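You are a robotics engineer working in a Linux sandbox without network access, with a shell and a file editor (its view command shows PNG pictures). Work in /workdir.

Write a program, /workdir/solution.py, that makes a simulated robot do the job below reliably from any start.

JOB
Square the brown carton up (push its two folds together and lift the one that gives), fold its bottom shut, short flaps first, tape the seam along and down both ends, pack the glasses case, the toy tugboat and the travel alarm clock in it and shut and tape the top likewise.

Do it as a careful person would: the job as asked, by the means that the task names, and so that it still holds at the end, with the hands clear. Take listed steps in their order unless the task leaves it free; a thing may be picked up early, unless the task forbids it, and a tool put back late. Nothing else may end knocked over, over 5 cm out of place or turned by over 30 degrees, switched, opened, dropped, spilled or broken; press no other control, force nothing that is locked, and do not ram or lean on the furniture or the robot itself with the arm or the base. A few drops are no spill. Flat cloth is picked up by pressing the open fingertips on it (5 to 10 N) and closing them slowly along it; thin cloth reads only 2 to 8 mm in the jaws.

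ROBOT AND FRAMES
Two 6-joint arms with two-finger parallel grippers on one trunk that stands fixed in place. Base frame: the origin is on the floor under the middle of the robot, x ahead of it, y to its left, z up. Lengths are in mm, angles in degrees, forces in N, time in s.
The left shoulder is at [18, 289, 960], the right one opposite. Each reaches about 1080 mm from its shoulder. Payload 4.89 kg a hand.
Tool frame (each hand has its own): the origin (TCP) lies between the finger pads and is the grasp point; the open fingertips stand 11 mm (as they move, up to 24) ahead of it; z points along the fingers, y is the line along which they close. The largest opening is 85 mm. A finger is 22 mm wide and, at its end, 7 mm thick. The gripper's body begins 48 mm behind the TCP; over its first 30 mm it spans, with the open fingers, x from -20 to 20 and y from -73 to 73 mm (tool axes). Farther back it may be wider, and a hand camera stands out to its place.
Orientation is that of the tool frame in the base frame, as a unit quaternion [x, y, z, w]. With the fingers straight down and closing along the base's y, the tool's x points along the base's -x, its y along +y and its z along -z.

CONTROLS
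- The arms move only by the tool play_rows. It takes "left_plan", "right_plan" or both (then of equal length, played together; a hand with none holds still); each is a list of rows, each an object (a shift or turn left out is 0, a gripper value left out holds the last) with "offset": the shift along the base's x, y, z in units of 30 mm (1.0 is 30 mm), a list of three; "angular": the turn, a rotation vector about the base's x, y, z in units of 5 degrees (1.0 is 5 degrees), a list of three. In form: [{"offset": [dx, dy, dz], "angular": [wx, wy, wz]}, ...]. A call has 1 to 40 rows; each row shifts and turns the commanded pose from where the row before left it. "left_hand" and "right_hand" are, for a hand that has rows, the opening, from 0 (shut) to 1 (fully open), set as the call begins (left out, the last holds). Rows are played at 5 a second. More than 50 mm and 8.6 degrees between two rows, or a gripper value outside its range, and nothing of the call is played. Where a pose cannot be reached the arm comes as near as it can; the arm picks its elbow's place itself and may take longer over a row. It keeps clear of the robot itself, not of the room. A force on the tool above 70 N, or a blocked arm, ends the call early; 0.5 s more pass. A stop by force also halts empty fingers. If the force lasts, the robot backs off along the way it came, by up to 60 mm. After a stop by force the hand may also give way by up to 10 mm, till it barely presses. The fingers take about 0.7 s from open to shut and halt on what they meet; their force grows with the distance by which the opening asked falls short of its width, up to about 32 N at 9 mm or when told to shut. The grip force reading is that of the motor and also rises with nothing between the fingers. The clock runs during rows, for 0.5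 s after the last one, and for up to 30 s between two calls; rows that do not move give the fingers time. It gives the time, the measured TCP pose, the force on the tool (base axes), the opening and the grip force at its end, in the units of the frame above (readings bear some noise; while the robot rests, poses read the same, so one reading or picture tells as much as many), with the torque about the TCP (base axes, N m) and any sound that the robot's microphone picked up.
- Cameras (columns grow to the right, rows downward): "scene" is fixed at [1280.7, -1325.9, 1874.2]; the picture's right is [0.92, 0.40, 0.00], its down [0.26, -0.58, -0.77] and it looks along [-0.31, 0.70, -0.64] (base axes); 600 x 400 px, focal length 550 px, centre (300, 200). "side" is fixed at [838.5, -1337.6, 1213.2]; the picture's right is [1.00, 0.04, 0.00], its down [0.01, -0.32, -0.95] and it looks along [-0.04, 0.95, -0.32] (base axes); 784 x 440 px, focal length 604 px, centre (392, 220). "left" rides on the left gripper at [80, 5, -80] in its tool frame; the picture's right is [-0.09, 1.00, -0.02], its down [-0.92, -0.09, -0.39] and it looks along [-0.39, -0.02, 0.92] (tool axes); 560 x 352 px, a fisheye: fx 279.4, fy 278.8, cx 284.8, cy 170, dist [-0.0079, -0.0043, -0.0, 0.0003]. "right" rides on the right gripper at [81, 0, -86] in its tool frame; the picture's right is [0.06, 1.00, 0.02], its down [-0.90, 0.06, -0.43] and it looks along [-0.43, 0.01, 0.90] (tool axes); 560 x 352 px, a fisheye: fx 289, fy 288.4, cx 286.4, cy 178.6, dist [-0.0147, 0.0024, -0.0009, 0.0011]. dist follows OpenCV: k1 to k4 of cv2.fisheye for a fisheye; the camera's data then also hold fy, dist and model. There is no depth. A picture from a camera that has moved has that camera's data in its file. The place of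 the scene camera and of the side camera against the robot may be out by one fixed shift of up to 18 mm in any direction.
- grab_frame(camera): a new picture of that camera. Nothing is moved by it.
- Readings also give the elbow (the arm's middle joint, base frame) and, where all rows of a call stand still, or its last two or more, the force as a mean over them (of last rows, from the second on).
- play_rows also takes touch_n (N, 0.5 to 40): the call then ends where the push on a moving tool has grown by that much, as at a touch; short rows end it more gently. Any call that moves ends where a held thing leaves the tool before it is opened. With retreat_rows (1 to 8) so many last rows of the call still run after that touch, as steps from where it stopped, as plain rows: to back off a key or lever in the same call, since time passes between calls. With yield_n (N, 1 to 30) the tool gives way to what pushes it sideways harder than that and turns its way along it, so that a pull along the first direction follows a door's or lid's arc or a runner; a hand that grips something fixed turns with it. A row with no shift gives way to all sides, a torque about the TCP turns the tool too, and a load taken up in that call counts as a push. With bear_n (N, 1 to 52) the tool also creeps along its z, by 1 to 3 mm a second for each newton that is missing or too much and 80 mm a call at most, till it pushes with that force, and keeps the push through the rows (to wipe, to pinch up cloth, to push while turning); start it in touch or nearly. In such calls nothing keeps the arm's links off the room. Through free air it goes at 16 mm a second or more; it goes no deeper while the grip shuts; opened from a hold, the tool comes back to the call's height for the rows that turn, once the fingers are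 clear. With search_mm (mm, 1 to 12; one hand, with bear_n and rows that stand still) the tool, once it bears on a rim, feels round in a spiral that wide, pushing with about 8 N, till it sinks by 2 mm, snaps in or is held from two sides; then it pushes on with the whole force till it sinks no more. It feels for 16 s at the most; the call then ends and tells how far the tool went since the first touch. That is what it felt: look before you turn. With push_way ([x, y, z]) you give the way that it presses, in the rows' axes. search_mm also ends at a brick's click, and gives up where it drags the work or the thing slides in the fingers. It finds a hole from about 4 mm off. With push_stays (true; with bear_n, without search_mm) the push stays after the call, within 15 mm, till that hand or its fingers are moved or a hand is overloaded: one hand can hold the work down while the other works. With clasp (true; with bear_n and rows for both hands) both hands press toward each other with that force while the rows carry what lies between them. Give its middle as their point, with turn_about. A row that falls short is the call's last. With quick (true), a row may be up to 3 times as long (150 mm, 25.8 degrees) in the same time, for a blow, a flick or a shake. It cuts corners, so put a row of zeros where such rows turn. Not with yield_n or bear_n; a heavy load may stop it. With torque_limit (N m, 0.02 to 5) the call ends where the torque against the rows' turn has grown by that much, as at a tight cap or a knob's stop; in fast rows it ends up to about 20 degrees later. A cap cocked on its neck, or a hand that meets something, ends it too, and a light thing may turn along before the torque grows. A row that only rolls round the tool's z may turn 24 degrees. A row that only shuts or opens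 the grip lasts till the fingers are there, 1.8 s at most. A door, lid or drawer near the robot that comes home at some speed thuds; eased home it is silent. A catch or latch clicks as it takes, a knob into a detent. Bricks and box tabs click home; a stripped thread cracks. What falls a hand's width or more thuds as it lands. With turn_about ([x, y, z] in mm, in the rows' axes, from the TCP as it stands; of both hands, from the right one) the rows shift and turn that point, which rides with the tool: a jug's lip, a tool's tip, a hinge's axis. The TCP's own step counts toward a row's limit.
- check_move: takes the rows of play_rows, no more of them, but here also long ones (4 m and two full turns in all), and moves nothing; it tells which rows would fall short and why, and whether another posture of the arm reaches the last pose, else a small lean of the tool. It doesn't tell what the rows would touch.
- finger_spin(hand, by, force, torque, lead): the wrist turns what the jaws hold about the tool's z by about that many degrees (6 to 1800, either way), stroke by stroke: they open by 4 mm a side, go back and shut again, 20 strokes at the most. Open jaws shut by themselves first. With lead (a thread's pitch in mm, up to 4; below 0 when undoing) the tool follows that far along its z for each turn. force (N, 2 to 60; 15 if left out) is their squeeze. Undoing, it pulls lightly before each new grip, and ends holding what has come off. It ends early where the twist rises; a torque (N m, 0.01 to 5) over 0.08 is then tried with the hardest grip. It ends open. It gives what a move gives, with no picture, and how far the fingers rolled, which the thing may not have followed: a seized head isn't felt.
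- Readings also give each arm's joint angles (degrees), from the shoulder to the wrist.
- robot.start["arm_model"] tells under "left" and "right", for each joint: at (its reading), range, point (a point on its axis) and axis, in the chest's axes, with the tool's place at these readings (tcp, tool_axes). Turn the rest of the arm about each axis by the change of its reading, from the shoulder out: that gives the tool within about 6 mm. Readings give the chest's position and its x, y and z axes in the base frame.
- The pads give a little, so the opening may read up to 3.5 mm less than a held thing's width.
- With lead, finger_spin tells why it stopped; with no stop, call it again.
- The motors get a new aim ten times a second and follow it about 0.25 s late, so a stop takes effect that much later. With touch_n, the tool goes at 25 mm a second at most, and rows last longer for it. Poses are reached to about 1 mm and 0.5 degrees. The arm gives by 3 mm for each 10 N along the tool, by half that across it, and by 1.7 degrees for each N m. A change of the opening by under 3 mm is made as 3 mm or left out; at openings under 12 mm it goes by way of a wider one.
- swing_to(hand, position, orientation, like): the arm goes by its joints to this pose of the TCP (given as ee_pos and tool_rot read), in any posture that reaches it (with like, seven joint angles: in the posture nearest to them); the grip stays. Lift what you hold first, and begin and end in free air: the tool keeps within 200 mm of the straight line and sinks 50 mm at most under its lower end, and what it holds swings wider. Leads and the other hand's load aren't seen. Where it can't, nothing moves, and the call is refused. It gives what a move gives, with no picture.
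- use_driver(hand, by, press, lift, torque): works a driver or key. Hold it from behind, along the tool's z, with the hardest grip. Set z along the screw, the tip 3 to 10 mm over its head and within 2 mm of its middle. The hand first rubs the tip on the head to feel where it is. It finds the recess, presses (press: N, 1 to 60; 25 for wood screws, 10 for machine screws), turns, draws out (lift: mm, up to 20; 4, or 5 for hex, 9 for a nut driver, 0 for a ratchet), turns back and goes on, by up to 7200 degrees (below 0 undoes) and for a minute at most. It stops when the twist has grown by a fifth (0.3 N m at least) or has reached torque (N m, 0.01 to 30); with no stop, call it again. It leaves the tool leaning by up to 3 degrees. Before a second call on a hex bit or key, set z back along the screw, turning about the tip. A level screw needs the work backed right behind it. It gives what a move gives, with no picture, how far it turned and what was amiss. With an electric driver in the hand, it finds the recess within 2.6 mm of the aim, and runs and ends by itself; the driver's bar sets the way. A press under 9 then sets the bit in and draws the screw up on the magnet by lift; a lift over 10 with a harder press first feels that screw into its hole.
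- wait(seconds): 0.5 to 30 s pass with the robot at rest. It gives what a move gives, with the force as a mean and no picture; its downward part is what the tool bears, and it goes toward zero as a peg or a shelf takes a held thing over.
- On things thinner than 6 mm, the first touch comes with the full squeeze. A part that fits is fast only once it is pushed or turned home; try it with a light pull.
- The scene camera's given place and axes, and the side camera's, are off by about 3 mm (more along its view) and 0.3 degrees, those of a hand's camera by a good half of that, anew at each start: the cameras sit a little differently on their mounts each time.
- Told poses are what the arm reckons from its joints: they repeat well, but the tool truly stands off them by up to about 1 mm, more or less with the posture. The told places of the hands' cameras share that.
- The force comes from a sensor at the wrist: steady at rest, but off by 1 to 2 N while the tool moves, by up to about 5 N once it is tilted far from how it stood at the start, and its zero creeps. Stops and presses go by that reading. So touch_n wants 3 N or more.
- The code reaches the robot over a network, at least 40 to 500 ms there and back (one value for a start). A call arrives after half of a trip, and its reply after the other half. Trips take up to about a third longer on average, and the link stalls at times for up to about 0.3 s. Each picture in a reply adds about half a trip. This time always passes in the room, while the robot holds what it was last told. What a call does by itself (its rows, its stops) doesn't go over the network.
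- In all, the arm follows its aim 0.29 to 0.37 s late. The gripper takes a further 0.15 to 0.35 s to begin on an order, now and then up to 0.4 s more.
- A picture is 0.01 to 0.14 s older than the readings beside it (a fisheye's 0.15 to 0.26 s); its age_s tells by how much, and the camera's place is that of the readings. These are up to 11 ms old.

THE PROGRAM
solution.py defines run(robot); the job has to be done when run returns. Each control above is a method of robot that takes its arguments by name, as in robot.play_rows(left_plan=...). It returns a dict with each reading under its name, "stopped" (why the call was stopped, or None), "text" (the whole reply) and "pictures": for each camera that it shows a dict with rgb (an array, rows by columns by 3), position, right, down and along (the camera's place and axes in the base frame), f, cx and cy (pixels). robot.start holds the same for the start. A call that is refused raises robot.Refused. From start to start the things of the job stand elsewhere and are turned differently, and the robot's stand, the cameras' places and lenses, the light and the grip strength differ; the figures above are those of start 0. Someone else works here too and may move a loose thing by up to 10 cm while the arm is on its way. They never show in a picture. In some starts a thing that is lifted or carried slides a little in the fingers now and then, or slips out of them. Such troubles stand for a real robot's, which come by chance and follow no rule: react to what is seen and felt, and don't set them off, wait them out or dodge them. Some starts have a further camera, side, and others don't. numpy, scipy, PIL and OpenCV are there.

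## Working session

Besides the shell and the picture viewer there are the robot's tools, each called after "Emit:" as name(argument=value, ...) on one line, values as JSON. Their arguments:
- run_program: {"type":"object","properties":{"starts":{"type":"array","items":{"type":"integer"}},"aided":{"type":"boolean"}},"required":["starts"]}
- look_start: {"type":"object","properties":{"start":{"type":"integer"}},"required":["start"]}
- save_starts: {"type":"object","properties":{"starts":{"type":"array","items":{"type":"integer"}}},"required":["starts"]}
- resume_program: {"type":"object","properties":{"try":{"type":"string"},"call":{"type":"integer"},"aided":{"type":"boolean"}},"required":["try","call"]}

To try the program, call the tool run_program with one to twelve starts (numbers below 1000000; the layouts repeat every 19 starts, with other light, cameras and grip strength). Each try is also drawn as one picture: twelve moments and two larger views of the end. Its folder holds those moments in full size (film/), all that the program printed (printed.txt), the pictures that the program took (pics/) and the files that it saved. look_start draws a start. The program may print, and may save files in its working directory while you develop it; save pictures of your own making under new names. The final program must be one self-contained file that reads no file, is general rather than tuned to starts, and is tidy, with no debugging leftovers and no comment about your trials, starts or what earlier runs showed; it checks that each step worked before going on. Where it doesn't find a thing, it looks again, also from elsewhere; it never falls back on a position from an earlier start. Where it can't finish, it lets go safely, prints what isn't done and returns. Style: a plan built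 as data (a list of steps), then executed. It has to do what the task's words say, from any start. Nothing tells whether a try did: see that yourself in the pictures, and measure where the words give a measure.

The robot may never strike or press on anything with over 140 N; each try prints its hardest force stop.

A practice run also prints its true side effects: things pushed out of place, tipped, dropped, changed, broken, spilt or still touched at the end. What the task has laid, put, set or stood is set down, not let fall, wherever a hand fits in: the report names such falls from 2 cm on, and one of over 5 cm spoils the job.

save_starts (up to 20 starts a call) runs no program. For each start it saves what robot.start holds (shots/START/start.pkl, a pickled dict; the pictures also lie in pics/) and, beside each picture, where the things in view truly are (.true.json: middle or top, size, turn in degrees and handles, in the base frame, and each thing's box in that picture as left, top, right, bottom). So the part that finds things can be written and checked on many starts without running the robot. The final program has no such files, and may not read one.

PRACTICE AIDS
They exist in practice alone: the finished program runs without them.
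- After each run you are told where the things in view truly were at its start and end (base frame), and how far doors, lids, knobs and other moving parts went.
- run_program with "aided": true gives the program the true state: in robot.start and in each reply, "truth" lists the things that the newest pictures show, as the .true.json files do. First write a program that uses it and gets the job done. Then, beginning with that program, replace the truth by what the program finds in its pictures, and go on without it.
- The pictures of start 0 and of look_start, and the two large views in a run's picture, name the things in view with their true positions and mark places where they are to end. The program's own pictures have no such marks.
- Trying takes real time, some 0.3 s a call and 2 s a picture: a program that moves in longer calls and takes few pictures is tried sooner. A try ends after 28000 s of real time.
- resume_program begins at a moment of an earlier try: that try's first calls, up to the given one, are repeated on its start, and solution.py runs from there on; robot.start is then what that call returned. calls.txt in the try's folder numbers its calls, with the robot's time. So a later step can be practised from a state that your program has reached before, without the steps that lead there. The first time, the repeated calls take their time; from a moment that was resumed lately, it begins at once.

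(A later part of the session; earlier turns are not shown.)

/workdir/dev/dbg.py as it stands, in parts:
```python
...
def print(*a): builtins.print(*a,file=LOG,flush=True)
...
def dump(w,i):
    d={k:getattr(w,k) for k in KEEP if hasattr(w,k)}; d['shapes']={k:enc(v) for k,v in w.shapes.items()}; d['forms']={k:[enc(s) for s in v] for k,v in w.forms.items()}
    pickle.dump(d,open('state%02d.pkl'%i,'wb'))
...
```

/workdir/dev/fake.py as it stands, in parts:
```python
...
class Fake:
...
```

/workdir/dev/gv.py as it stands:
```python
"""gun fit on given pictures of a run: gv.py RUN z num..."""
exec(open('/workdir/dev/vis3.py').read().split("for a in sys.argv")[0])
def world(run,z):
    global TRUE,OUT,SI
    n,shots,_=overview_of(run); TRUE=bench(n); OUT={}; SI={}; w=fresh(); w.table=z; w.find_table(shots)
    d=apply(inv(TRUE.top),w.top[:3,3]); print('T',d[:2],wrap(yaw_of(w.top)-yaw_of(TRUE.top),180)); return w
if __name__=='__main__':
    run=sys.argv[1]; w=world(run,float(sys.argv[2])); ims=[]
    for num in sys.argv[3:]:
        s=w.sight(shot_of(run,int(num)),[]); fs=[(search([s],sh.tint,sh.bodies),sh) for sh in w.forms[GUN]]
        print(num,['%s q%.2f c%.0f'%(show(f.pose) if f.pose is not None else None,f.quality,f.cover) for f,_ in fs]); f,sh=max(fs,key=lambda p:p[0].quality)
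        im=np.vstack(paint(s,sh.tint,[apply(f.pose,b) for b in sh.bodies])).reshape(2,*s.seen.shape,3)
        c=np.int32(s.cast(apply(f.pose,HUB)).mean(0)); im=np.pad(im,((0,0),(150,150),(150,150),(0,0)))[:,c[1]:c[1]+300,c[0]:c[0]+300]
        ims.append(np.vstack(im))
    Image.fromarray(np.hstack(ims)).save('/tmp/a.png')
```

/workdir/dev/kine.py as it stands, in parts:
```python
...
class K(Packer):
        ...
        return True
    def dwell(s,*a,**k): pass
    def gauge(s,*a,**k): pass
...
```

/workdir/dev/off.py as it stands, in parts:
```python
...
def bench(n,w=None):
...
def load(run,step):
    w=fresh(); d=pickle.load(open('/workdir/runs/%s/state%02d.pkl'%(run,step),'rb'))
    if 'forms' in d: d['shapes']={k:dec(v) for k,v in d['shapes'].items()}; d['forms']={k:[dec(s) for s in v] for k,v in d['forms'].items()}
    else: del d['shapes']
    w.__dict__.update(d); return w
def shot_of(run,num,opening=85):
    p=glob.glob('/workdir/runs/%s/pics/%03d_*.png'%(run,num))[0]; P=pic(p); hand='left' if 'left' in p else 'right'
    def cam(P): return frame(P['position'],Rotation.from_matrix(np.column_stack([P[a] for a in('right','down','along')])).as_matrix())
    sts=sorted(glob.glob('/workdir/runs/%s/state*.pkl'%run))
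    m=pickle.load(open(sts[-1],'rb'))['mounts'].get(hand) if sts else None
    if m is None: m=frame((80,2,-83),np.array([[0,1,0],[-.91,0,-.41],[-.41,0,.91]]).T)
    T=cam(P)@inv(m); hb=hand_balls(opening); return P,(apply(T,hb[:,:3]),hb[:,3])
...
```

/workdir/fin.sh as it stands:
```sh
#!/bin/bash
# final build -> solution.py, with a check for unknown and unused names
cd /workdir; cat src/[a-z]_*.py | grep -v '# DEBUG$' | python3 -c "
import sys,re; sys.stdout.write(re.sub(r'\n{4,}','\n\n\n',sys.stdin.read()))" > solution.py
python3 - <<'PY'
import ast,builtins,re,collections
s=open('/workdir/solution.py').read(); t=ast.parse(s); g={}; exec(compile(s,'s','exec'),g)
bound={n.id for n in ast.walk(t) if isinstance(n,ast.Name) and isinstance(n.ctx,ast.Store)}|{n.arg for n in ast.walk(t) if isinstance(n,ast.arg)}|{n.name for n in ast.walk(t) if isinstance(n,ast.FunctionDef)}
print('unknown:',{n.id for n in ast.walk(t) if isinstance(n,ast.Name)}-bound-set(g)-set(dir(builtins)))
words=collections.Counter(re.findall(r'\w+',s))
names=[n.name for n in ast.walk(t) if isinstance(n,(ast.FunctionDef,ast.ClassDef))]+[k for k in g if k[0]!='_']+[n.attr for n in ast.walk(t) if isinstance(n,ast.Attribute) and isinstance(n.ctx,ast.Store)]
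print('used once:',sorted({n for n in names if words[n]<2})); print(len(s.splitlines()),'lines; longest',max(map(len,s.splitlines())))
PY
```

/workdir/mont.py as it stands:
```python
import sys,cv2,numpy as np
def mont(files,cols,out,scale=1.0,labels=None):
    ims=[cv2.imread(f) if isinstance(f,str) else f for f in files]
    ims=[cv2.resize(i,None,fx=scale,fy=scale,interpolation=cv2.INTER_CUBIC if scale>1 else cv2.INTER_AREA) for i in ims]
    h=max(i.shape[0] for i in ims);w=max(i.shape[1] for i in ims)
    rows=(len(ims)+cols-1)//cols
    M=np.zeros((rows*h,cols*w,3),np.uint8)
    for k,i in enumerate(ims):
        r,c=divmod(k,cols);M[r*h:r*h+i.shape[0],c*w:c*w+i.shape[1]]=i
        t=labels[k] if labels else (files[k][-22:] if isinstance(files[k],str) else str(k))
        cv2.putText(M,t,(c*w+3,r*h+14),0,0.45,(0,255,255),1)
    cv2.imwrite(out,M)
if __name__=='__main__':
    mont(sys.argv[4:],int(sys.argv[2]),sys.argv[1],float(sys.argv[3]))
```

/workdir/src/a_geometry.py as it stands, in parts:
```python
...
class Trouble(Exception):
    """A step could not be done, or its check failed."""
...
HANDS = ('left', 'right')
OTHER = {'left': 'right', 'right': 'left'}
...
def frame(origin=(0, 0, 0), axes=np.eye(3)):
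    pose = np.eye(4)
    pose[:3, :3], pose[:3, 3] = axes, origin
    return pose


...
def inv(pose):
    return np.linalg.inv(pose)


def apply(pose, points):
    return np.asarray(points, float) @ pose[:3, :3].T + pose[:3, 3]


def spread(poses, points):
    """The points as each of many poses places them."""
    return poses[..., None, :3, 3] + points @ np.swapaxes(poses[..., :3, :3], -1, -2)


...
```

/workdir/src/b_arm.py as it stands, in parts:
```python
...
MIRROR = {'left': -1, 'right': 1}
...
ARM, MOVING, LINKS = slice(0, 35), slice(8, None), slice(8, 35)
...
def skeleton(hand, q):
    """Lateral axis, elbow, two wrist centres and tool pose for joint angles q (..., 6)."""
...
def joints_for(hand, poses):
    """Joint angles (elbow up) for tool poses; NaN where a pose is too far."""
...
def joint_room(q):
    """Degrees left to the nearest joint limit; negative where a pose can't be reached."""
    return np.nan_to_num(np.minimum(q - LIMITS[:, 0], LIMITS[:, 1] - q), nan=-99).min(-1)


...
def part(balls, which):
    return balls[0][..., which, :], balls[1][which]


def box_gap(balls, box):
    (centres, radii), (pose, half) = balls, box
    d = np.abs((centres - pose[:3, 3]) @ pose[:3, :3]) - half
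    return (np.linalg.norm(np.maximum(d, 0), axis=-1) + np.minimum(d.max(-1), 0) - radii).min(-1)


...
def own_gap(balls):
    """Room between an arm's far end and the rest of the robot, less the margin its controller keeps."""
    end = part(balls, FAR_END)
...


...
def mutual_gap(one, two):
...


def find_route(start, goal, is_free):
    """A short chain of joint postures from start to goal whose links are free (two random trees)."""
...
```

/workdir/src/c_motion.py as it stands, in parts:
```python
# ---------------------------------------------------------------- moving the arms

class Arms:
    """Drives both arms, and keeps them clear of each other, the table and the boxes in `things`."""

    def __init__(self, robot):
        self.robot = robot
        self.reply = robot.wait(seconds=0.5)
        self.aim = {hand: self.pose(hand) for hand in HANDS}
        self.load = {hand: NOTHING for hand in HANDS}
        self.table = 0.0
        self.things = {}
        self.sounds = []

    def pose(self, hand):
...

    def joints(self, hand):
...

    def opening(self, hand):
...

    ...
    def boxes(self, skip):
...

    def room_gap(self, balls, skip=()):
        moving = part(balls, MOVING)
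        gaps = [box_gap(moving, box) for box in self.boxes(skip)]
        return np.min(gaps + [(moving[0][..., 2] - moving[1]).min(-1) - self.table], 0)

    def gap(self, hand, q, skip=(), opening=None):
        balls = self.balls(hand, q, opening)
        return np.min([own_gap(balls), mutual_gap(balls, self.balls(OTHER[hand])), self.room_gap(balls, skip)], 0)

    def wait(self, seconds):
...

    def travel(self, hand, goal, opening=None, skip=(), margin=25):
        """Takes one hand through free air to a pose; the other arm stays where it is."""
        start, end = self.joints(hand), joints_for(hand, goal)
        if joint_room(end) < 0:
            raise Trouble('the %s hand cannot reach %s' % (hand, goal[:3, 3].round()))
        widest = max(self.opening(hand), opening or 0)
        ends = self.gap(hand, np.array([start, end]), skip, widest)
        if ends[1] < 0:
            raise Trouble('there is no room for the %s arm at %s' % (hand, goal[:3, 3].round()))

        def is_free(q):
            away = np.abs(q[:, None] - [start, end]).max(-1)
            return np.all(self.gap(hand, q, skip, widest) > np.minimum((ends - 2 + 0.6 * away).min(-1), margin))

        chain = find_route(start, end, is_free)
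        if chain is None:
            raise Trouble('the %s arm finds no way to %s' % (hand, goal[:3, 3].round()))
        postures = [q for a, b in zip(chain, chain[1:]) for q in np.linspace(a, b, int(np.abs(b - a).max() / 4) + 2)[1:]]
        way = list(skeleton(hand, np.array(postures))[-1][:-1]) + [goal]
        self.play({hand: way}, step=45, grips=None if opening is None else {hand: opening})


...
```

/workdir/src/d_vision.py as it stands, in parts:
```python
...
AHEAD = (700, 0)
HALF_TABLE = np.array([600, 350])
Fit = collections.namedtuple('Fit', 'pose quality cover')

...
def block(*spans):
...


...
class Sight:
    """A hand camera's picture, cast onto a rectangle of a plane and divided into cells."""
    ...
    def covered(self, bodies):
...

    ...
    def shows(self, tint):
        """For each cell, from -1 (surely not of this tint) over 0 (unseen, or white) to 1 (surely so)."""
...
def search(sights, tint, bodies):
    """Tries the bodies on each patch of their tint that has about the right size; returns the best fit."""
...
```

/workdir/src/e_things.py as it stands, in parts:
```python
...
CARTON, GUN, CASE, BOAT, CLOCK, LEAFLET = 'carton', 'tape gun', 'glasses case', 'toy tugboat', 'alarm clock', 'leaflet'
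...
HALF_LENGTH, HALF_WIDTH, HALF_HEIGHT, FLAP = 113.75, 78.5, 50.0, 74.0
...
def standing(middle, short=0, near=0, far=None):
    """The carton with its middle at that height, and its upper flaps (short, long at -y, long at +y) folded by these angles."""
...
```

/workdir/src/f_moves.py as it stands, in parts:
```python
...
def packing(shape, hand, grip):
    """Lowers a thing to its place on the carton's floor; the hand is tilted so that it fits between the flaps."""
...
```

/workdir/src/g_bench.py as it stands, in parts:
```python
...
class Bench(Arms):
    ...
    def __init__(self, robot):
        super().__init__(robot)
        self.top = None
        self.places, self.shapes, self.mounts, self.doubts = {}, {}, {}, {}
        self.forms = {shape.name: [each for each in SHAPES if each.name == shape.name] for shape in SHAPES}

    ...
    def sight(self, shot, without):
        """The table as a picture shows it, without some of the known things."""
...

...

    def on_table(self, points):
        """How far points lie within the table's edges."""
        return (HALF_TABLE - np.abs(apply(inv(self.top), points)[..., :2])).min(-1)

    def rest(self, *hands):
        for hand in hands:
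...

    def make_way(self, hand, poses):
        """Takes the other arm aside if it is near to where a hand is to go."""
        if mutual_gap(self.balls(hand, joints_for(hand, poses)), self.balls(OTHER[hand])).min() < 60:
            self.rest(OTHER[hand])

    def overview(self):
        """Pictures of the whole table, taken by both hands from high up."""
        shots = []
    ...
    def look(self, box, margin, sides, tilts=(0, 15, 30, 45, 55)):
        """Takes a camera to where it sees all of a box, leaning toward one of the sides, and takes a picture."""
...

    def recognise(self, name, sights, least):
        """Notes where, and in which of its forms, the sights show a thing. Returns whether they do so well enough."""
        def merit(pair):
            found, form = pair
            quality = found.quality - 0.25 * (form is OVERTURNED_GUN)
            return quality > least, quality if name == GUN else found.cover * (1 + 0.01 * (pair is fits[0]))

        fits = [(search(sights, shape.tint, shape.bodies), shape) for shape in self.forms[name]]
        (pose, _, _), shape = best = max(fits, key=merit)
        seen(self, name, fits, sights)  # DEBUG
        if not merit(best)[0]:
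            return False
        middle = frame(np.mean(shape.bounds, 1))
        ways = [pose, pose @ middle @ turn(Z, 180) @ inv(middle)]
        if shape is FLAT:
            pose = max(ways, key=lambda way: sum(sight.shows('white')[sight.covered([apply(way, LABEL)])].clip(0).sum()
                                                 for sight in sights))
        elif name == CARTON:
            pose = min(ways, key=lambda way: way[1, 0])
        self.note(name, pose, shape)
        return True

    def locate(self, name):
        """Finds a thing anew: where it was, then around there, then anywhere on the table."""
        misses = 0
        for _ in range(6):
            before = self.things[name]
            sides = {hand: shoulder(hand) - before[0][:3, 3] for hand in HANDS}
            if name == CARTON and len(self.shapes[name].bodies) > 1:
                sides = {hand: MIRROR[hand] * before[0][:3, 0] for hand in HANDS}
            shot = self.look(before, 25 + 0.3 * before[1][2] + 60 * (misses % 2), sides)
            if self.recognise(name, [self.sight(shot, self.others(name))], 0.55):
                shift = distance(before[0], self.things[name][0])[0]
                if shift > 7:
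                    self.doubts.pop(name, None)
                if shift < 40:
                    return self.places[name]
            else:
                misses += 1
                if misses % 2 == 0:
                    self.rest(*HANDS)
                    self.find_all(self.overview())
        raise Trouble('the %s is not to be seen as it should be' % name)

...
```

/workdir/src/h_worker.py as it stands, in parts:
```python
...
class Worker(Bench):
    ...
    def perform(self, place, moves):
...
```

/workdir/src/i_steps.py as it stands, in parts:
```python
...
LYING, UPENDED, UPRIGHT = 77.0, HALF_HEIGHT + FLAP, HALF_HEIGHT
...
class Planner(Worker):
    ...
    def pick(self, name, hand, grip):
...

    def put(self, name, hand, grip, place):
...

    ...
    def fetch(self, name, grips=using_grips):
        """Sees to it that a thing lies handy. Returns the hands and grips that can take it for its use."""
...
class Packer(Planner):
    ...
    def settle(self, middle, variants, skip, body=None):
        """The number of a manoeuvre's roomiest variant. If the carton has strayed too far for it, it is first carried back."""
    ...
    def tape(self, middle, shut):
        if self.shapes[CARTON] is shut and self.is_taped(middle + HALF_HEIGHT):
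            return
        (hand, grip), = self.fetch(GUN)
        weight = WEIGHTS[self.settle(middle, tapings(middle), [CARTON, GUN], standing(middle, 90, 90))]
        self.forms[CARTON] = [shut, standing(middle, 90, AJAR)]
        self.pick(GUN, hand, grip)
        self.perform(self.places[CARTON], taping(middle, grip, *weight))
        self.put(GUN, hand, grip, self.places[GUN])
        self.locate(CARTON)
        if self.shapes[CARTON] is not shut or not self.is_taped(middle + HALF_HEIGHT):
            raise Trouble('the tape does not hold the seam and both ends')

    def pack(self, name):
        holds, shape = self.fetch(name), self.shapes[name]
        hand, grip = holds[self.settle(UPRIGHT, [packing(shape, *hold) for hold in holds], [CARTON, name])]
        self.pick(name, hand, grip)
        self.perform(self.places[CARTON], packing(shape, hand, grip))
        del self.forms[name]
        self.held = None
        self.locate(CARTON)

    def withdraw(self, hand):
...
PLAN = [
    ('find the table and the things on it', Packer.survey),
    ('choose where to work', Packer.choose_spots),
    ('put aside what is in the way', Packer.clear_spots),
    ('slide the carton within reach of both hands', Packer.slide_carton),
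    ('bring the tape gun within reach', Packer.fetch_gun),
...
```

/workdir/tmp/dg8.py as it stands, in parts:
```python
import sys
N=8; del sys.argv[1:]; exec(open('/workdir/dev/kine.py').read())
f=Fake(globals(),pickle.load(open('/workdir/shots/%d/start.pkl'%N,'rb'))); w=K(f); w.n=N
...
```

```bash
cd /workdir && cat > dev/pk.py <<'E'
"""tint areas inside the open carton on stored pictures: pk.py RUN..."""
import sys; A=sys.argv[1:]; __name__='x'
exec(open('/workdir/dev/gv.py').read())
for run in A:
    n=int(run.split('start')[1])%19; w=bench(n); out=[]
    files=sorted(p for p in glob.glob('/workdir/runs/%s/pics/*t.png'%run))
    for p in files[int(len(files)*.45):-4]:
        P=pic(p)
        if P['along'][2]>-0.8 or not 350<P['position'][2]-w.table<520 or np.hypot(P['position'][0]-600,P['position'][1])>260: continue
        s=w.sight(shot_of(run,int(p.split('/')[-1][:3])),[]); sh=standing(UPRIGHT); f=search([s],'brown',sh.bodies)
        if f.quality<0.75: continue
        floor=s.covered([apply(f.pose,block((-HALF_LENGTH,HALF_LENGTH),(-HALF_WIDTH,HALF_WIDTH),(0,HALF_HEIGHT)))])
        a='/'.join('%d'%(np.sum(s.shows(t)[floor]>0)*2.25/100) for t in('blue','red','yellow'))
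        out.append(p.split('/')[-1][:3]+':'+a if a!='0/0/0' else '-')
    print(run[-3:],' '.join(out),flush=True)
E
time (ls runs | grep -E '^0(58|59|63)_' | OMP_NUM_THREADS=1 timeout 570 xargs -n18 -P2 python3 dev/pk.py)
```

```text
200 
201 430:0/0/3 449:72/0/3 472:72/28/3 491:73/27/35
218 381:0/0/187 403:73/0/108 424:73/23/119 445:74/24/130
219 345:0/0/226 363:0/0/144 383:75/0/21 407:78/24/18 428:79/24/48
202 - 356:75/3/0 379:77/26/2 402:77/26/29 415:48/17/5
220 
203 345:0/0/17 356:0/0/59 379:74/1/36 401:76/29/3 423:75/29/35 435:48/22/2
204 361:0/0/1 382:74/1/0 404:78/24/1 426:77/27/27
221 - 342:76/1/0 364:78/23/2 380:78/23/2 401:78/24/42 414:49/22/4
205 
206 369:0/0/3 392:76/0/9 414:77/26/6 436:78/27/30 448:49/22/3
222 358:0/0/90 378:73/0/15 399:73/27/26 420:73/28/54 432:48/18/46
207 - 365:74/3/3 387:76/27/4 409:75/28/34
223 355:0/1/0 375:78/3/0 395:78/31/2 417:75/31/1 419:75/32/2 440:79/31/1 459:79/31/27
224 
208 - 410:75/0/1 432:74/28/3 448:76/28/2 473:76/28/26
225 364:0/3/0 388:75/1/0 409:77/32/0 430:76/33/24
209 329:0/0/14 351:74/2/9 376:77/27/4 397:76/27/33
226 - 362:77/3/0 383:79/27/1 404:78/26/28
210 - 380:75/2/0 404:76/27/1 425:79/31/28 437:52/27/2
227 - 383:74/0/3 404:76/27/2 425:75/28/34
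211 351:0/0/3 373:76/0/1 397:77/28/1 420:77/29/1 443:76/28/27
228 - 369:78/0/4 393:80/22/3 406:79/22/2 427:77/20/39
229 399:0/0/146 419:77/0/1 442:77/25/1 462:77/21/95
212 462:0/0/237 483:77/1/131 504:78/21/112 525:77/20/116 538:48/21/30
230 427:0/0/29 448:75/4/4 471:75/28/7 485:75/29/5 506:75/28/38
213 288:0/0/31 310:75/0/2 333:76/26/2 342:75/27/1 366:76/26/23 378:44/27/7
231 408:0/0/42 429:73/0/7 449:73/24/9 470:73/24/37 483:48/21/28
214 389:0/0/4 410:74/1/0 431:75/25/2 452:76/25/31
215 367:0/0/6 388:76/4/4 410:78/29/5
216 
232 - 316:74/1/0 327:74/1/0 351:74/29/1 374:74/29/27 386:44/28/1
217 
233 352:0/0/8 373:77/0/3 394:80/26/5 415:79/26/35
234 382:0/1/0 403:76/7/0 424:78/33/1 445:77/32/24
235 606:0/0/14 627:74/0/15 641:73/0/13 662:76/25/12 683:74/26/43 695:50/25/9
real	1m17.393s
user	2m6.495s
sys	0m3.233s
```

```bash
cd /workdir && python3 - <<'E'
import sys; sys.path.insert(0,'dev'); from ed import sub
sub('dev/pk.py',("""        floor=s.covered([apply(f.pose,block((-HALF_LENGTH,HALF_LENGTH),(-HALF_WIDTH,HALF_WIDTH),(0,HALF_HEIGHT)))])
        a='/'.join('%d'%(np.sum(s.shows(t)[floor]>0)*2.25/100) for t in('blue','red','yellow'))
        out.append(p.split('/')[-1][:3]+':'+a if a!='0/0/0' else '-')
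""","""        s=Sight(shot_of(run,int(p.split('/')[-1][:3])),f.pose@frame(30*Z),(HALF_LENGTH,HALF_WIDTH))
        s.colour-=s.colour.max(-1,keepdims=True); s.colour-=np.median(s.colour[s.seen],0)
        a='/'.join('%d'%(np.sum(s.shows(t)>0)*4/100) for t in('blue','red','yellow'))
        out.append(a)
"""))
E
time (ls runs | grep -E '^0(58|59|63)_' | OMP_NUM_THREADS=1 timeout 570 xargs -n18 -P2 python3 dev/pk.py | paste - - )
```

```text
200 	201 0/0/1 76/0/1 84/11/2 85/11/28
218 0/0/0 79/0/0 89/16/1 92/16/20	219 0/0/0 0/0/1 85/0/0 96/17/2 95/16/25
202 0/0/0 78/0/0 89/19/1 90/19/24 64/14/3	220 
203 0/0/0 0/0/7 79/0/6 88/19/1 92/19/22 60/11/0	221 10/0/0 91/0/0 104/16/1 103/18/2 102/17/36 64/14/3
204 0/0/0 76/0/0 88/15/1 91/17/23	205 
206 20/0/0 99/0/0 110/16/2 115/15/21 71/12/1	222 0/0/4 77/0/3 87/17/4 89/17/26 65/10/4
207 0/0/0 78/0/1 87/18/2 90/19/26	223 10/0/0 84/0/0 104/20/1 96/15/1 101/20/2 101/20/1 103/20/24
224 	208 0/0/0 77/0/0 89/18/1 88/18/1 90/18/19
225 2/0/0 79/0/0 94/19/1 95/19/23	209 0/0/3 77/0/1 89/19/2 90/18/24
226 0/0/0 79/0/0 88/17/1 90/17/23	210 0/0/0 77/0/0 87/18/1 90/17/25 63/16/2
227 0/0/0 77/0/0 89/18/1 91/19/26	211 0/0/0 78/0/0 87/20/1 87/20/0 100/20/20
228 19/0/0 103/0/0 112/15/1 110/16/1 112/12/21	229 0/0/1 78/0/0 88/20/0 89/18/26
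212 5/0/0 94/0/0 103/17/2 104/16/24 72/16/2	213 0/0/1 75/0/0 86/11/0 86/12/0 89/10/17 57/18/1
230 0/0/8 77/0/0 87/20/1 87/20/1 90/20/25	231 0/0/13 78/0/0 85/20/2 89/20/22 65/17/5
214 0/0/1 77/0/0 88/17/1 89/17/23	215 13/0/1 97/0/1 106/18/3
216 	232 0/0/0 77/0/0 78/0/0 85/11/1 87/12/22 61/11/0
217 	233 4/0/0 90/0/0 102/19/1 105/17/22
234 0/0/0 77/0/0 86/19/1 89/19/21	235 0/0/2 77/0/2 77/0/3 86/19/4 88/20/27 60/20/2
real	1m12.225s
user	2m6.143s
sys	0m2.542s
```

```bash
cd /workdir && python3 mont.py /tmp/a.png 3 0.8 runs/063_start231/pics/408_*.png runs/063_start231/pics/470_*.png runs/059_start213/pics/366_*.png runs/058_start206/pics/369_*.png runs/058_start206/pics/436_*.png runs/059_start218/pics/445_*.png
```

```text
(no output)
```

View /tmp/a.png

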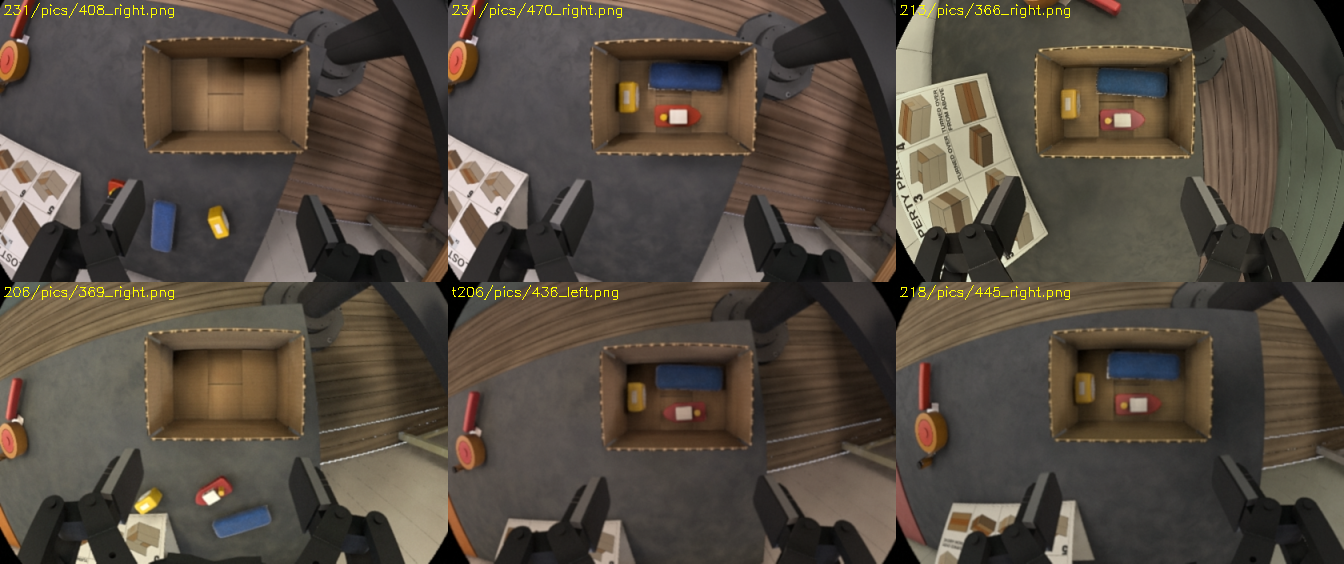

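```bash
cd /workdir && python3 - <<'E'
import sys; sys.path.insert(0,'dev'); from ed import sub
sub('dev/pk.py',("""        s.colour-=s.colour.max(-1,keepdims=True); s.colour-=np.median(s.colour[s.seen],0)
""","""        pickle.dump((s.colour,s.seen),open('/workdir/tmp/pk_%s_%s.pkl'%(run[-3:],p.split('/')[-1][:3]),'wb'))
"""))
E
ls runs | grep -E '^0(58|59|63)_' | OMP_NUM_THREADS=1 timeout 570 xargs -n18 -P2 python3 dev/pk.py >/dev/null
cat > tmp/pk2.py <<'E'
exec(open('/workdir/dev/off.py').read())
import collections
R=collections.defaultdict(list)
for p in sorted(glob.glob('/workdir/tmp/pk_*.pkl')):
    s=Sight.__new__(Sight); s.colour,s.seen=pickle.load(open(p,'rb'))
    light=s.colour.max(-1); s.seen&=light>np.median(light)-0.4
    s.colour-=light[...,None]; s.colour-=np.median(s.colour[s.seen],0)
    R[p[-11:-8]].append('/'.join('%d'%(np.sum(s.shows(t)>0)*4/100) for t in('blue','red','yellow')))
print('\n'.join(k+' '+' '.join(v) for k,v in R.items()))
E
python3 tmp/pk2.py | paste - -
```

```text
201 0/0/0 74/0/0 81/11/0 83/12/21	202 0/0/0 55/0/0 55/19/1 61/19/22 8/7/1
203 0/0/0 0/0/0 60/0/0 63/19/1 68/19/21 9/5/0	204 0/0/0 64/0/0 69/15/1 70/16/21
206 18/0/0 81/0/0 94/16/1 98/15/18 10/2/0	207 0/0/0 66/0/0 71/18/1 75/18/23
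208 0/0/0 69/0/0 76/18/0 75/18/0 75/18/18	209 0/0/0 61/0/0 66/19/1 73/18/18
210 0/0/0 65/0/0 71/18/1 78/17/24 11/6/1	211 0/0/0 63/0/0 68/20/0 68/20/0 81/20/19
212 3/0/0 71/0/0 79/17/2 81/16/21 10/0/1	213 0/0/0 68/0/0 69/11/0 69/12/0 71/10/17 10/0/0
214 0/0/0 60/0/0 63/17/1 65/17/21	215 11/0/0 85/0/0 80/18/1
218 0/0/0 71/0/0 80/16/1 83/16/16	219 0/0/0 0/0/0 75/0/0 81/17/1 83/16/19
221 8/0/0 59/0/0 70/16/1 71/17/2 74/17/35 7/6/1	222 0/0/0 61/0/0 67/16/0 69/16/20 8/5/0
223 8/0/0 67/0/0 78/19/1 73/14/1 84/20/1 74/20/1 73/20/22	225 0/0/0 69/0/0 76/19/1 77/19/21
226 0/0/0 66/0/0 71/17/1 72/17/21	227 0/0/0 69/0/0 80/18/1 79/19/23
228 16/0/0 90/0/0 96/15/1 99/16/1 102/12/18	229 0/0/0 61/0/0 62/19/0 67/18/23
230 0/0/0 58/0/0 62/20/1 62/20/1 64/20/21	231 0/0/0 55/0/0 60/20/1 63/20/19 11/7/1
232 0/0/0 67/0/0 68/0/0 78/11/1 78/12/22 10/2/0	233 4/0/0 80/0/0 83/18/1 85/17/20
234 0/0/0 64/0/0 67/19/1 69/19/18	235 0/0/0 64/0/0 61/0/0 68/19/1 69/20/22 9/7/1
```

```bash
cd /workdir && grep -n -B1 -A3 "^class Trouble\|^class OutOfReach" src/*.py | cut -c1-160; python3 - <<'E'
import sys; sys.path.insert(0,'dev'); from ed import sub
sub('src/g_bench.py',("""    def recognise(self, name, sights, least):""",'''    def is_packed(self, name):
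        """Whether enough of a thing's tint stands out from the floor of the open carton, deep shadows aside."""
        place = self.locate(CARTON)
        shot = self.look(self.things[CARTON], 50, {hand: MIRROR[hand] * place[:3, 0] for hand in HANDS}, (0, 15))
        sight = Sight(shot, place @ frame(30 * Z), (HALF_LENGTH, HALF_WIDTH))
        light = sight.colour.max(-1)
        sight.seen &= light > np.median(light) - 0.4
        sight.colour -= light[..., None]
        sight.colour -= np.median(sight.colour[sight.seen], 0)
        area = np.sum(sight.shows(self.shapes[name].tint) > 0) * sight.cell ** 2
        print('  packed', name, area)  # DEBUG
        return area > {CASE: 2500, BOAT: 300, CLOCK: 500}[name]

    def recognise(self, name, sights, least):'''),
("raise Trouble('the %s is not to be seen as it should be' % name)","raise Unseen('the %s is not to be seen as it should be' % name)"))
sub('src/i_steps.py',("""        holds, shape = self.fetch(name), self.shapes[name]
        hand, grip = holds[self.settle(UPRIGHT, [packing(shape, *hold) for hold in holds], [CARTON, name])]
        self.pick(name, hand, grip)
        self.perform(self.places[CARTON], packing(shape, hand, grip))
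        del self.forms[name]
        self.held = None
        self.locate(CARTON)
""",'''        """A thing that is nowhere on the table may have slipped into the carton."""
        with contextlib.suppress(Unseen):
            holds, shape = self.fetch(name), self.shapes[name]
            hand, grip = holds[self.settle(UPRIGHT, [packing(shape, *hold) for hold in holds], [CARTON, name])]
            self.pick(name, hand, grip)
            self.perform(self.places[CARTON], packing(shape, hand, grip))
        if not self.is_packed(name):
            raise Trouble('the %s is not in the carton' % name)
        del self.forms[name]
        self.things.pop(name, None)
        self.held = None
'''))
sub('dev/kine.py',("    def dwell(s,*a,**k): pass","""    def is_packed(s,name):
        place=s.locate(CARTON); s.look(s.things[CARTON], 50, {hand: MIRROR[hand] * place[:3, 0] for hand in HANDS}, (0, 15)); return True
    def dwell(s,*a,**k): pass"""))
E
sed -n 1,40p src/a_geometry.py
```

```text
src/a_geometry.py-16-
src/a_geometry.py:17:class Trouble(Exception):
src/a_geometry.py-18-    """A step could not be done, or its check failed."""
src/a_geometry.py-19-
src/a_geometry.py-20-
src/a_geometry.py:21:class OutOfReach(Trouble):
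src/a_geometry.py-22-    """A thing lies where neither hand can get at it."""
src/a_geometry.py-23-
src/a_geometry.py-24-
"""Squares up a flat carton, tapes its bottom, packs three things into it and tapes its top.

Lengths are in mm, angles in degrees, forces in N. Poses are 4 x 4 matrices in the robot's base frame.
"""
import collections
import contextlib
import itertools
import math
import re

import cv2
import numpy as np
from scipy.optimize import minimize
from scipy.spatial.transform import Rotation


class Trouble(Exception):
    """A step could not be done, or its check failed."""


class OutOfReach(Trouble):
    """A thing lies where neither hand can get at it."""


# ---------------------------------------------------------------- poses

X, Y, Z = np.eye(3)
HANDS = ('left', 'right')
OTHER = {'left': 'right', 'right': 'left'}


def sin(degrees):
    return np.sin(np.radians(degrees))


def cos(degrees):
    return np.cos(np.radians(degrees))


def unit(vector):
```

```bash
cd /workdir && python3 - <<'E'
import sys; sys.path.insert(0,'dev'); from ed import sub
sub('src/a_geometry.py',('''class OutOfReach(Trouble):''','''class Unseen(Trouble):
    """A thing does not show in the pictures."""


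class OutOfReach(Trouble):'''))
E
cat > dev/fl.py <<'E'
"""where loads fly: fl.py layouts"""
import sys; NS=list(map(int,sys.argv[1:])); del sys.argv[1:]; exec(open('/workdir/dev/kine.py').read())
P=K.play
def play(s,ways,*a,**k):
    for h,way in ways.items():
        if len(s.load[h]) and isinstance(way,list) and k.get('step')==45:
            L=s.load[h]; c=np.array([apply(p,L[:6,:3]).mean(0) for p in way]); e=s.on_table(c)
            REC.append('%s%d:%d/%d'%('G' if len(L)>3 else '',len(way),e.min(),c[:,2].max()-s.table)+('!%d'%(e<20).sum() if (e<20).any() else ''))
    return P(s,ways,*a,**k)
K.play=play
for N in NS:
    f=Fake(globals(),pickle.load(open('/workdir/shots/%d/start.pkl'%N,'rb'))); w=K(f); w.n=N; REC=[]
    with contextlib.redirect_stdout(io.StringIO()):
        try:
            for text,step,*a in PLAN: getattr(K,step.__name__)(w,*a)
        except Trouble as e: REC.append('FAIL %s'%e)
    print(N,' '.join(r for r in REC if r[0] in 'GF' or '!' in r),flush=True)
E
grep -n -A32 "^def find_route" src/b_arm.py; time (seq 0 18 | OMP_NUM_THREADS=1 xargs -n10 -P2 python3 dev/fl.py | sort -n)
```

```text
122:def find_route(start, goal, is_free):
123-    """A short chain of joint postures from start to goal whose links are free (two random trees)."""
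124-    def is_open(a, b):
125-        return is_free(np.linspace(a, b, int(np.abs((b - a) * weight).max() / 1.5) + 2))
126-
127-    def climb(tree, k):
128-        return [tree[k][0]] + (climb(tree, tree[k][1]) if k else [])
129-
130-    weight = np.array([1, 1, 0.7, 0.4, 0.35, 0.25])
131-    random = np.random.default_rng(0)
132-    low = np.maximum(np.minimum(start, goal) - 45, LIMITS[:, 0])
133-    high = np.minimum(np.maximum(start, goal) + 45, LIMITS[:, 1])
134-    trees, chain = [[(start, 0)], [(goal, 0)]], [start, goal] if is_open(start, goal) else None
135-    for attempt in range(0 if chain else 2500):
136-        target, tips = random.uniform(low, high), []
137-        for tree in trees if attempt % 2 else trees[::-1]:
138-            k = int(np.argmin(np.linalg.norm((np.array([q for q, _ in tree]) - target) * weight, axis=1)))
139-            way = target - tree[k][0]
140-            if not tips:
141-                target = tree[k][0] + way * min(1, random.uniform(3, 20) / np.linalg.norm(way * weight))
142-            if is_open(tree[k][0], target):
143-                tree.append((target, k))
144-                tips.append(target)
145-            else:
146-                break
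147-        if len(tips) == 2:
148-            chain = climb(trees[0], len(trees[0]) - 1)[::-1] + climb(trees[1], len(trees[1]) - 1)[1:]
149-            break
150-    if chain is None:
151-        return None
152-    for _ in range(60 if len(chain) > 2 else 0):
153-        i, j = sorted(random.choice(len(chain) - 1, 2, replace=False))
154-        a, b = (chain[k] + (chain[k + 1] - chain[k]) * random.random() for k in (i, j))
0 G47:164/223 G52:6/784!8 G47:164/149 G53:21/693
1 G39:196/223 G73:-15/300!31 G39:196/149 G65:45/331
2 G47:236/223 G50:61/632 G47:236/149 G47:-9/589!8
3 G21:94/149 G46:192/223 G58:-68/764!31 G46:192/149 G48:-136/793!26
4 G11:222/149 G27:193/489 G23:235/470 G28:13/404!2 G25:221/489 G30:235/489 G25:-1/330!7
5 G9:260/149 G47:233/223 G50:4/675!14 G47:232/149 G50:-35/660!11
6 G9:157/149 G41:183/223 G65:136/722 G41:182/149 G53:4/332!1
7 G20:120/149 G44:149/223 G56:-64/663!23 G44:148/149 G72:-70/309!25
8 G46:168/223 G54:-38/582!31 G46:168/149 G52:-13/716!9
9 G24:111/223 G47:53/619 G24:111/149 G43:79/339
10 G49:156/223 G74:-22/478!7 G49:156/149 G78:48/323
11 G12:209/149 G45:38/286 G49:75/756 G45:38/175 G51:98/781
12 G48:236/223 G49:-64/761!23 G48:236/149 G60:-91/692!24
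13 G30:214/409 G26:-22/416!8 G32:221/459 G27:-3/344!10
14 G42:210/223 G60:43/446 G42:210/149 G60:37/557
15 FAIL the tape gun lies out of reach
16 G44:119/223 G47:9/588!2 G44:119/149 G70:-43/1101!29
17 G36:167/223 G46:55/749 G36:167/149 G72:-15/723!30
18 G8:188/149 G40:135/223 G54:31/703 G40:135/149 G71:6/301!8
real	4m48.850s
user	8m20.443s
sys	0m5.775s
```

```bash
cd /workdir && python3 - <<'E'
import sys; sys.path.insert(0,'dev'); from ed import sub
sub('src/i_steps.py',("""        self.put(GUN, hand, grip, self.places[GUN])
        self.locate(CARTON)
""","""        self.rest(OTHER[hand])
        self.put(GUN, hand, grip, self.places[GUN])
        self.locate(CARTON)
"""))
E
time (echo 3 7 16 12 4 11 | OMP_NUM_THREADS=1 xargs -n3 -P2 python3 dev/fl.py | sort -n); sed -n 150,160p src/b_arm.py; sed -n 62,121p src/b_arm.py
```

```text
3 G21:94/149 G46:192/223 G44:-49/293!16 G46:192/149 G45:22/366
4 G11:222/149 G27:193/489 G23:235/470 G28:13/404!2 G25:221/489 G30:235/489 G27:7/352!3
7 G20:120/149 G44:149/223 G46:6/344!7 G44:148/149 G45:-11/229!17
11 G12:209/149 G45:38/286 G41:99/286 G45:38/175 G41:110/229
12 G48:236/223 G47:0/365!5 G48:236/149 G49:-16/344!7
16 G44:119/223 G45:20/303 G44:119/149 G45:47/342
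    if chain is None:
        return None
    for _ in range(60 if len(chain) > 2 else 0):
        i, j = sorted(random.choice(len(chain) - 1, 2, replace=False))
        a, b = (chain[k] + (chain[k + 1] - chain[k]) * random.random() for k in (i, j))
        if is_open(a, b):
            chain[i + 1:j + 1] = [a, b]
    return chain


def fingertip(opening):
    """How far the fingertips stand ahead of the TCP."""
    return float(np.interp(opening, [0, 29, 51, 68, 85], [24.5, 24, 21, 17, 11]))


def hand_balls(opening):
    """Spheres (x, y, z, radius) over the gripper and its camera, in the tool frame."""
    half, tip, knuckle = opening / 2, fingertip(opening), 44 + opening * 0.15
    finger = [(half + 3, tip - 10, 11), (half + 6, tip - 28, 14), (half + 12, tip - 46, 19),
              (knuckle, -55, 21), (knuckle - 4, -80, 21)]
    return np.array([(0, 0, -72, 28), (0, 0, -105, 40), (0, 0, -140, 41), (-36, 0, -102, 28), (82, 0, -98, 32),
                     (55, 0, -118, 22)] + [(0, side * y, z, r) for y, z, r in finger for side in (-1, 1)], float)


def arm_balls(hand, q, riding):
    """Centres (..., n, 3) and radii of spheres along an arm and on what rides with its tool."""
    n, elbow, wrist, hub, pose = skeleton(hand, q)
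    top, z, bend = shoulder(hand) + 0 * n, pose[..., :3, 2], wrist + OFFSET * n
    links = [(top - 110 * Z, top + 10 * Z, 3, 66), (top + 80 * n, top + 150 * n, 2, 66),
             (top + 138 * n, elbow + 138 * n, 8, 54), (elbow + 20 * n, elbow + 150 * n, 3, 64),
             (elbow + 7 * n, wrist + 7 * n, 9, 44), (wrist - 15 * n, bend, 4, 46),
             (bend - 0.15 * (hub - bend), hub, 3, 46), (hub - 20 * z, hub + 70 * z, 3, 45)]
    centres = np.stack([a + (b - a) * t for a, b, count, _ in links for t in np.linspace(0, 1, count)], -2)
    radii = [radius for _, _, count, radius in links for _ in range(count)]
    return np.concatenate([centres, spread(pose, riding[:, :3])], -2), np.concatenate([radii, riding[:, 3]])


def part(balls, which):
    return balls[0][..., which, :], balls[1][which]


def box_gap(balls, box):
    (centres, radii), (pose, half) = balls, box
    d = np.abs((centres - pose[:3, 3]) @ pose[:3, :3]) - half
    return (np.linalg.norm(np.maximum(d, 0), axis=-1) + np.minimum(d.max(-1), 0) - radii).min(-1)


def ball_gap(one, two):
    a, b = one[0], two[0]
    square = (a * a).sum(-1)[..., :, None] + (b * b).sum(-1)[..., None, :] - 2 * a @ np.swapaxes(b, -1, -2)
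    return (np.sqrt(np.maximum(square, 0)) - one[1][:, None] - two[1]).min((-1, -2))


def own_gap(balls):
    """Room between an arm's far end and the rest of the robot, less the margin its controller keeps."""
    end = part(balls, FAR_END)
    gaps = [ball_gap(end, part(balls, ROOT)), ball_gap(part(balls, RIDING), part(balls, MIDDLE))]
    return np.min(gaps + [box_gap(end, box) - OWN_MARGIN for box in BODY], 0) - OWN_MARGIN


def link_gap(one, two):
    """Room between each arm's links and the other arm, less the margin that the controller keeps."""
    pairs = (ARM, ARM, 30), (ARM, RIDING, 13), (RIDING, ARM, 13)
    return np.min([ball_gap(part(one, a), part(two, b)) - margin for a, b, margin in pairs], 0)


def mutual_gap(one, two):
    return np.minimum(link_gap(one, two), ball_gap(part(one, RIDING), part(two, RIDING)))


real	1m19.770s
user	2m28.903s
sys	0m1.985s
```

```bash
cd /workdir && grep -n "travel(" src/*.py | cut -c1-150; grep -n "self\.gap(\|room_gap(" src/*.py | cut -c1-170; python3 - <<'E'
import sys; sys.path.insert(0,'dev'); from ed import sub
s=open('src/c_motion.py').read()
a=s.index("    def travel(self"); b=s.index("        if chain is None:")
s=s[:a]+'''    def travel(self, hand, goal, opening=None, margin=25):
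        """Takes one hand through free air to a pose; a load stays low and over the table if it can."""
        def keeps(measure, at_ends, q):
            away = np.abs(q[:, None] - ends).max(-1)
            return np.all(measure > np.minimum((at_ends - 2 + 0.6 * away).min(-1), margin))

        def is_free(q):
            return keeps(self.gap(hand, q, widest), gaps, q)

        def is_careful(q):
            return keeps(self.cover(hand, q), self.cover(hand, ends), q) and is_free(q)

        ends = np.array([self.joints(hand), joints_for(hand, goal)])
        if joint_room(ends[1]) < 0:
            raise Trouble('the %s hand cannot reach %s' % (hand, goal[:3, 3].round()))
        widest = max(self.opening(hand), opening or 0)
        gaps = self.gap(hand, ends, widest)
        if gaps[1] < 0:
            raise Trouble('there is no room for the %s arm at %s' % (hand, goal[:3, 3].round()))
        chain = find_route(*ends, is_careful) if len(self.load[hand]) else None
        chain = chain or find_route(*ends, is_free)
'''+s[b:]
open('src/c_motion.py','w').write(s)
sub('src/c_motion.py',("""    def room_gap(self, balls, skip=()):
        moving = part(balls, MOVING)
        gaps = [box_gap(moving, box) for box in self.boxes(skip)]
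""","""    def room_gap(self, balls):
        moving = part(balls, MOVING)
        gaps = [box_gap(moving, box) for box in self.things.values()]
"""),("""    def gap(self, hand, q, skip=(), opening=None):
        balls = self.balls(hand, q, opening)
        return np.min([own_gap(balls), mutual_gap(balls, self.balls(OTHER[hand])), self.room_gap(balls, skip)], 0)
""",'''    def gap(self, hand, q, opening):
        balls = self.balls(hand, q, opening)
        return np.min([own_gap(balls), mutual_gap(balls, self.balls(OTHER[hand])), self.room_gap(balls)], 0)

    def on_table(self, points):
        """How far points lie within the table's edges."""
        return (HALF_TABLE - np.abs(apply(inv(self.top), points)[..., :2])).min(-1)

    def cover(self, hand, q):
        """A measure of how far a hand's load is within the table's edges, and how low."""
        middle = spread(skeleton(hand, q)[-1], self.load[hand][:, :3]).mean(-2)
        return np.minimum(self.on_table(middle), self.table + 450 - middle[..., 2]) / 3
'''),("        self.table = 0.0\n","        self.table, self.top = 0.0, None\n"),
("""# ---------------------------------------------------------------- moving the arms

""","""# ---------------------------------------------------------------- moving the arms

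HALF_TABLE = np.array([600, 350])


"""))
sub('src/d_vision.py',("HALF_TABLE = np.array([600, 350])\n",""))
sub('src/g_bench.py',("        self.top = None\n",""),('''    def on_table(self, points):
        """How far points lie within the table's edges."""
        return (HALF_TABLE - np.abs(apply(inv(self.top), points)[..., :2])).min(-1)

''',""))
sub('dev/fl.py',("REC=[]\n","REC=[]; t=time.time()\n"),("print(N,' '","print(N,'cpu%d'%(time.time()-t),' '"))
E
time (seq 0 18 | OMP_NUM_THREADS=1 timeout 570 xargs -n10 -P2 python3 dev/fl.py | sort -n)
```

```text
src/c_motion.py:102:    def travel(self, hand, goal, opening=None, skip=(), margin=25):
src/g_bench.py:44:                self.travel(hand, lookout(hand))
src/g_bench.py:81:                self.travel(hand, pose, STROKE)
src/g_bench.py:179:        self.travel(hand, tool_at(spot + 35 * Z, Z, -X, (0, 0, fingertip(0))), 0)
src/h_worker.py:79:            self.travel(hand, pose, opening)
src/c_motion.py:37:    def room_gap(self, balls, skip=()):
src/c_motion.py:44:        return np.min([own_gap(balls), mutual_gap(balls, self.balls(OTHER[hand])), self.room_gap(balls, skip)], 0)
src/c_motion.py:108:        ends = self.gap(hand, np.array([start, end]), skip, widest)
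src/c_motion.py:114:            return np.all(self.gap(hand, q, skip, widest) > np.minimum((ends - 2 + 0.6 * away).min(-1), margin))
src/g_bench.py:77:            if min(own_gap(balls), self.room_gap(balls), mutual_gap(balls, resting)) > 25:
src/i_steps.py:417:        if self.room_gap(self.balls(hand)) < 15:
src/i_steps.py:420:            if self.room_gap(self.balls(hand)) < 15:
0 cpu27 G47:164/223 G48:105/317 G47:164/149 G50:105/348
1 cpu28 G39:196/223 G41:49/365 G39:196/149 G43:50/275
2 cpu39 G47:236/223 G46:56/356 G47:236/149 G49:29/380
3 cpu26 G21:94/149 G46:192/223 G50:36/401 G46:192/149 G45:22/366
4 cpu28 G11:222/149 G27:193/489 G23:235/470 G30:13/402!1 G25:221/489 G30:235/489 G26:6/327!3
5 cpu37 G9:260/149 G47:233/223 G50:48/377 G47:232/149 G50:47/321
6 cpu29 G9:157/149 G41:183/223 G43:145/313 G41:182/149 G43:145/232
7 cpu28 G20:120/149 G44:149/223 G47:6/339!3 G44:148/149 G48:6/325!3
8 cpu19 G46:168/223 G46:8/372!3 G46:168/149 G49:7/285!2
9 cpu34 G24:111/223 G36:86/303 G24:111/149 G41:89/288
10 cpu24 G49:156/223 G51:95/349 G49:156/149 G49:106/335
11 cpu25 G12:209/149 G45:38/223 G41:110/303 G43:38/235 G40:113/263
12 cpu28 G48:236/223 G53:12/390!2 G48:236/149 G46:16/280!1
13 cpu38 G29:245/223 G34:9/421!2 G28:245/213 G31:8/321!4
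14 cpu24 G42:210/223 G41:50/361 G42:210/149 G42:50/295
15 cpu11 FAIL the tape gun lies out of reach
16 cpu22 G44:119/223 G46:53/315 G44:119/149 G49:53/265
17 cpu22 G36:167/223 G38:67/336 G36:167/149 G42:70/300
18 cpu24 G8:188/149 G40:135/223 G44:4/314!9 G40:135/149 G42:49/277
real	5m1.086s
user	8m32.082s
sys	0m6.221s
```

```bash
cd /workdir
./fin.sh; grep -n "#" solution.py | grep -v -- "-----" | cut -c1-120
```

```text
unknown: {'trouble'}
used once: ['run']
1813 lines; longest 130
982:# The variants among which the roomiest is chosen.
```

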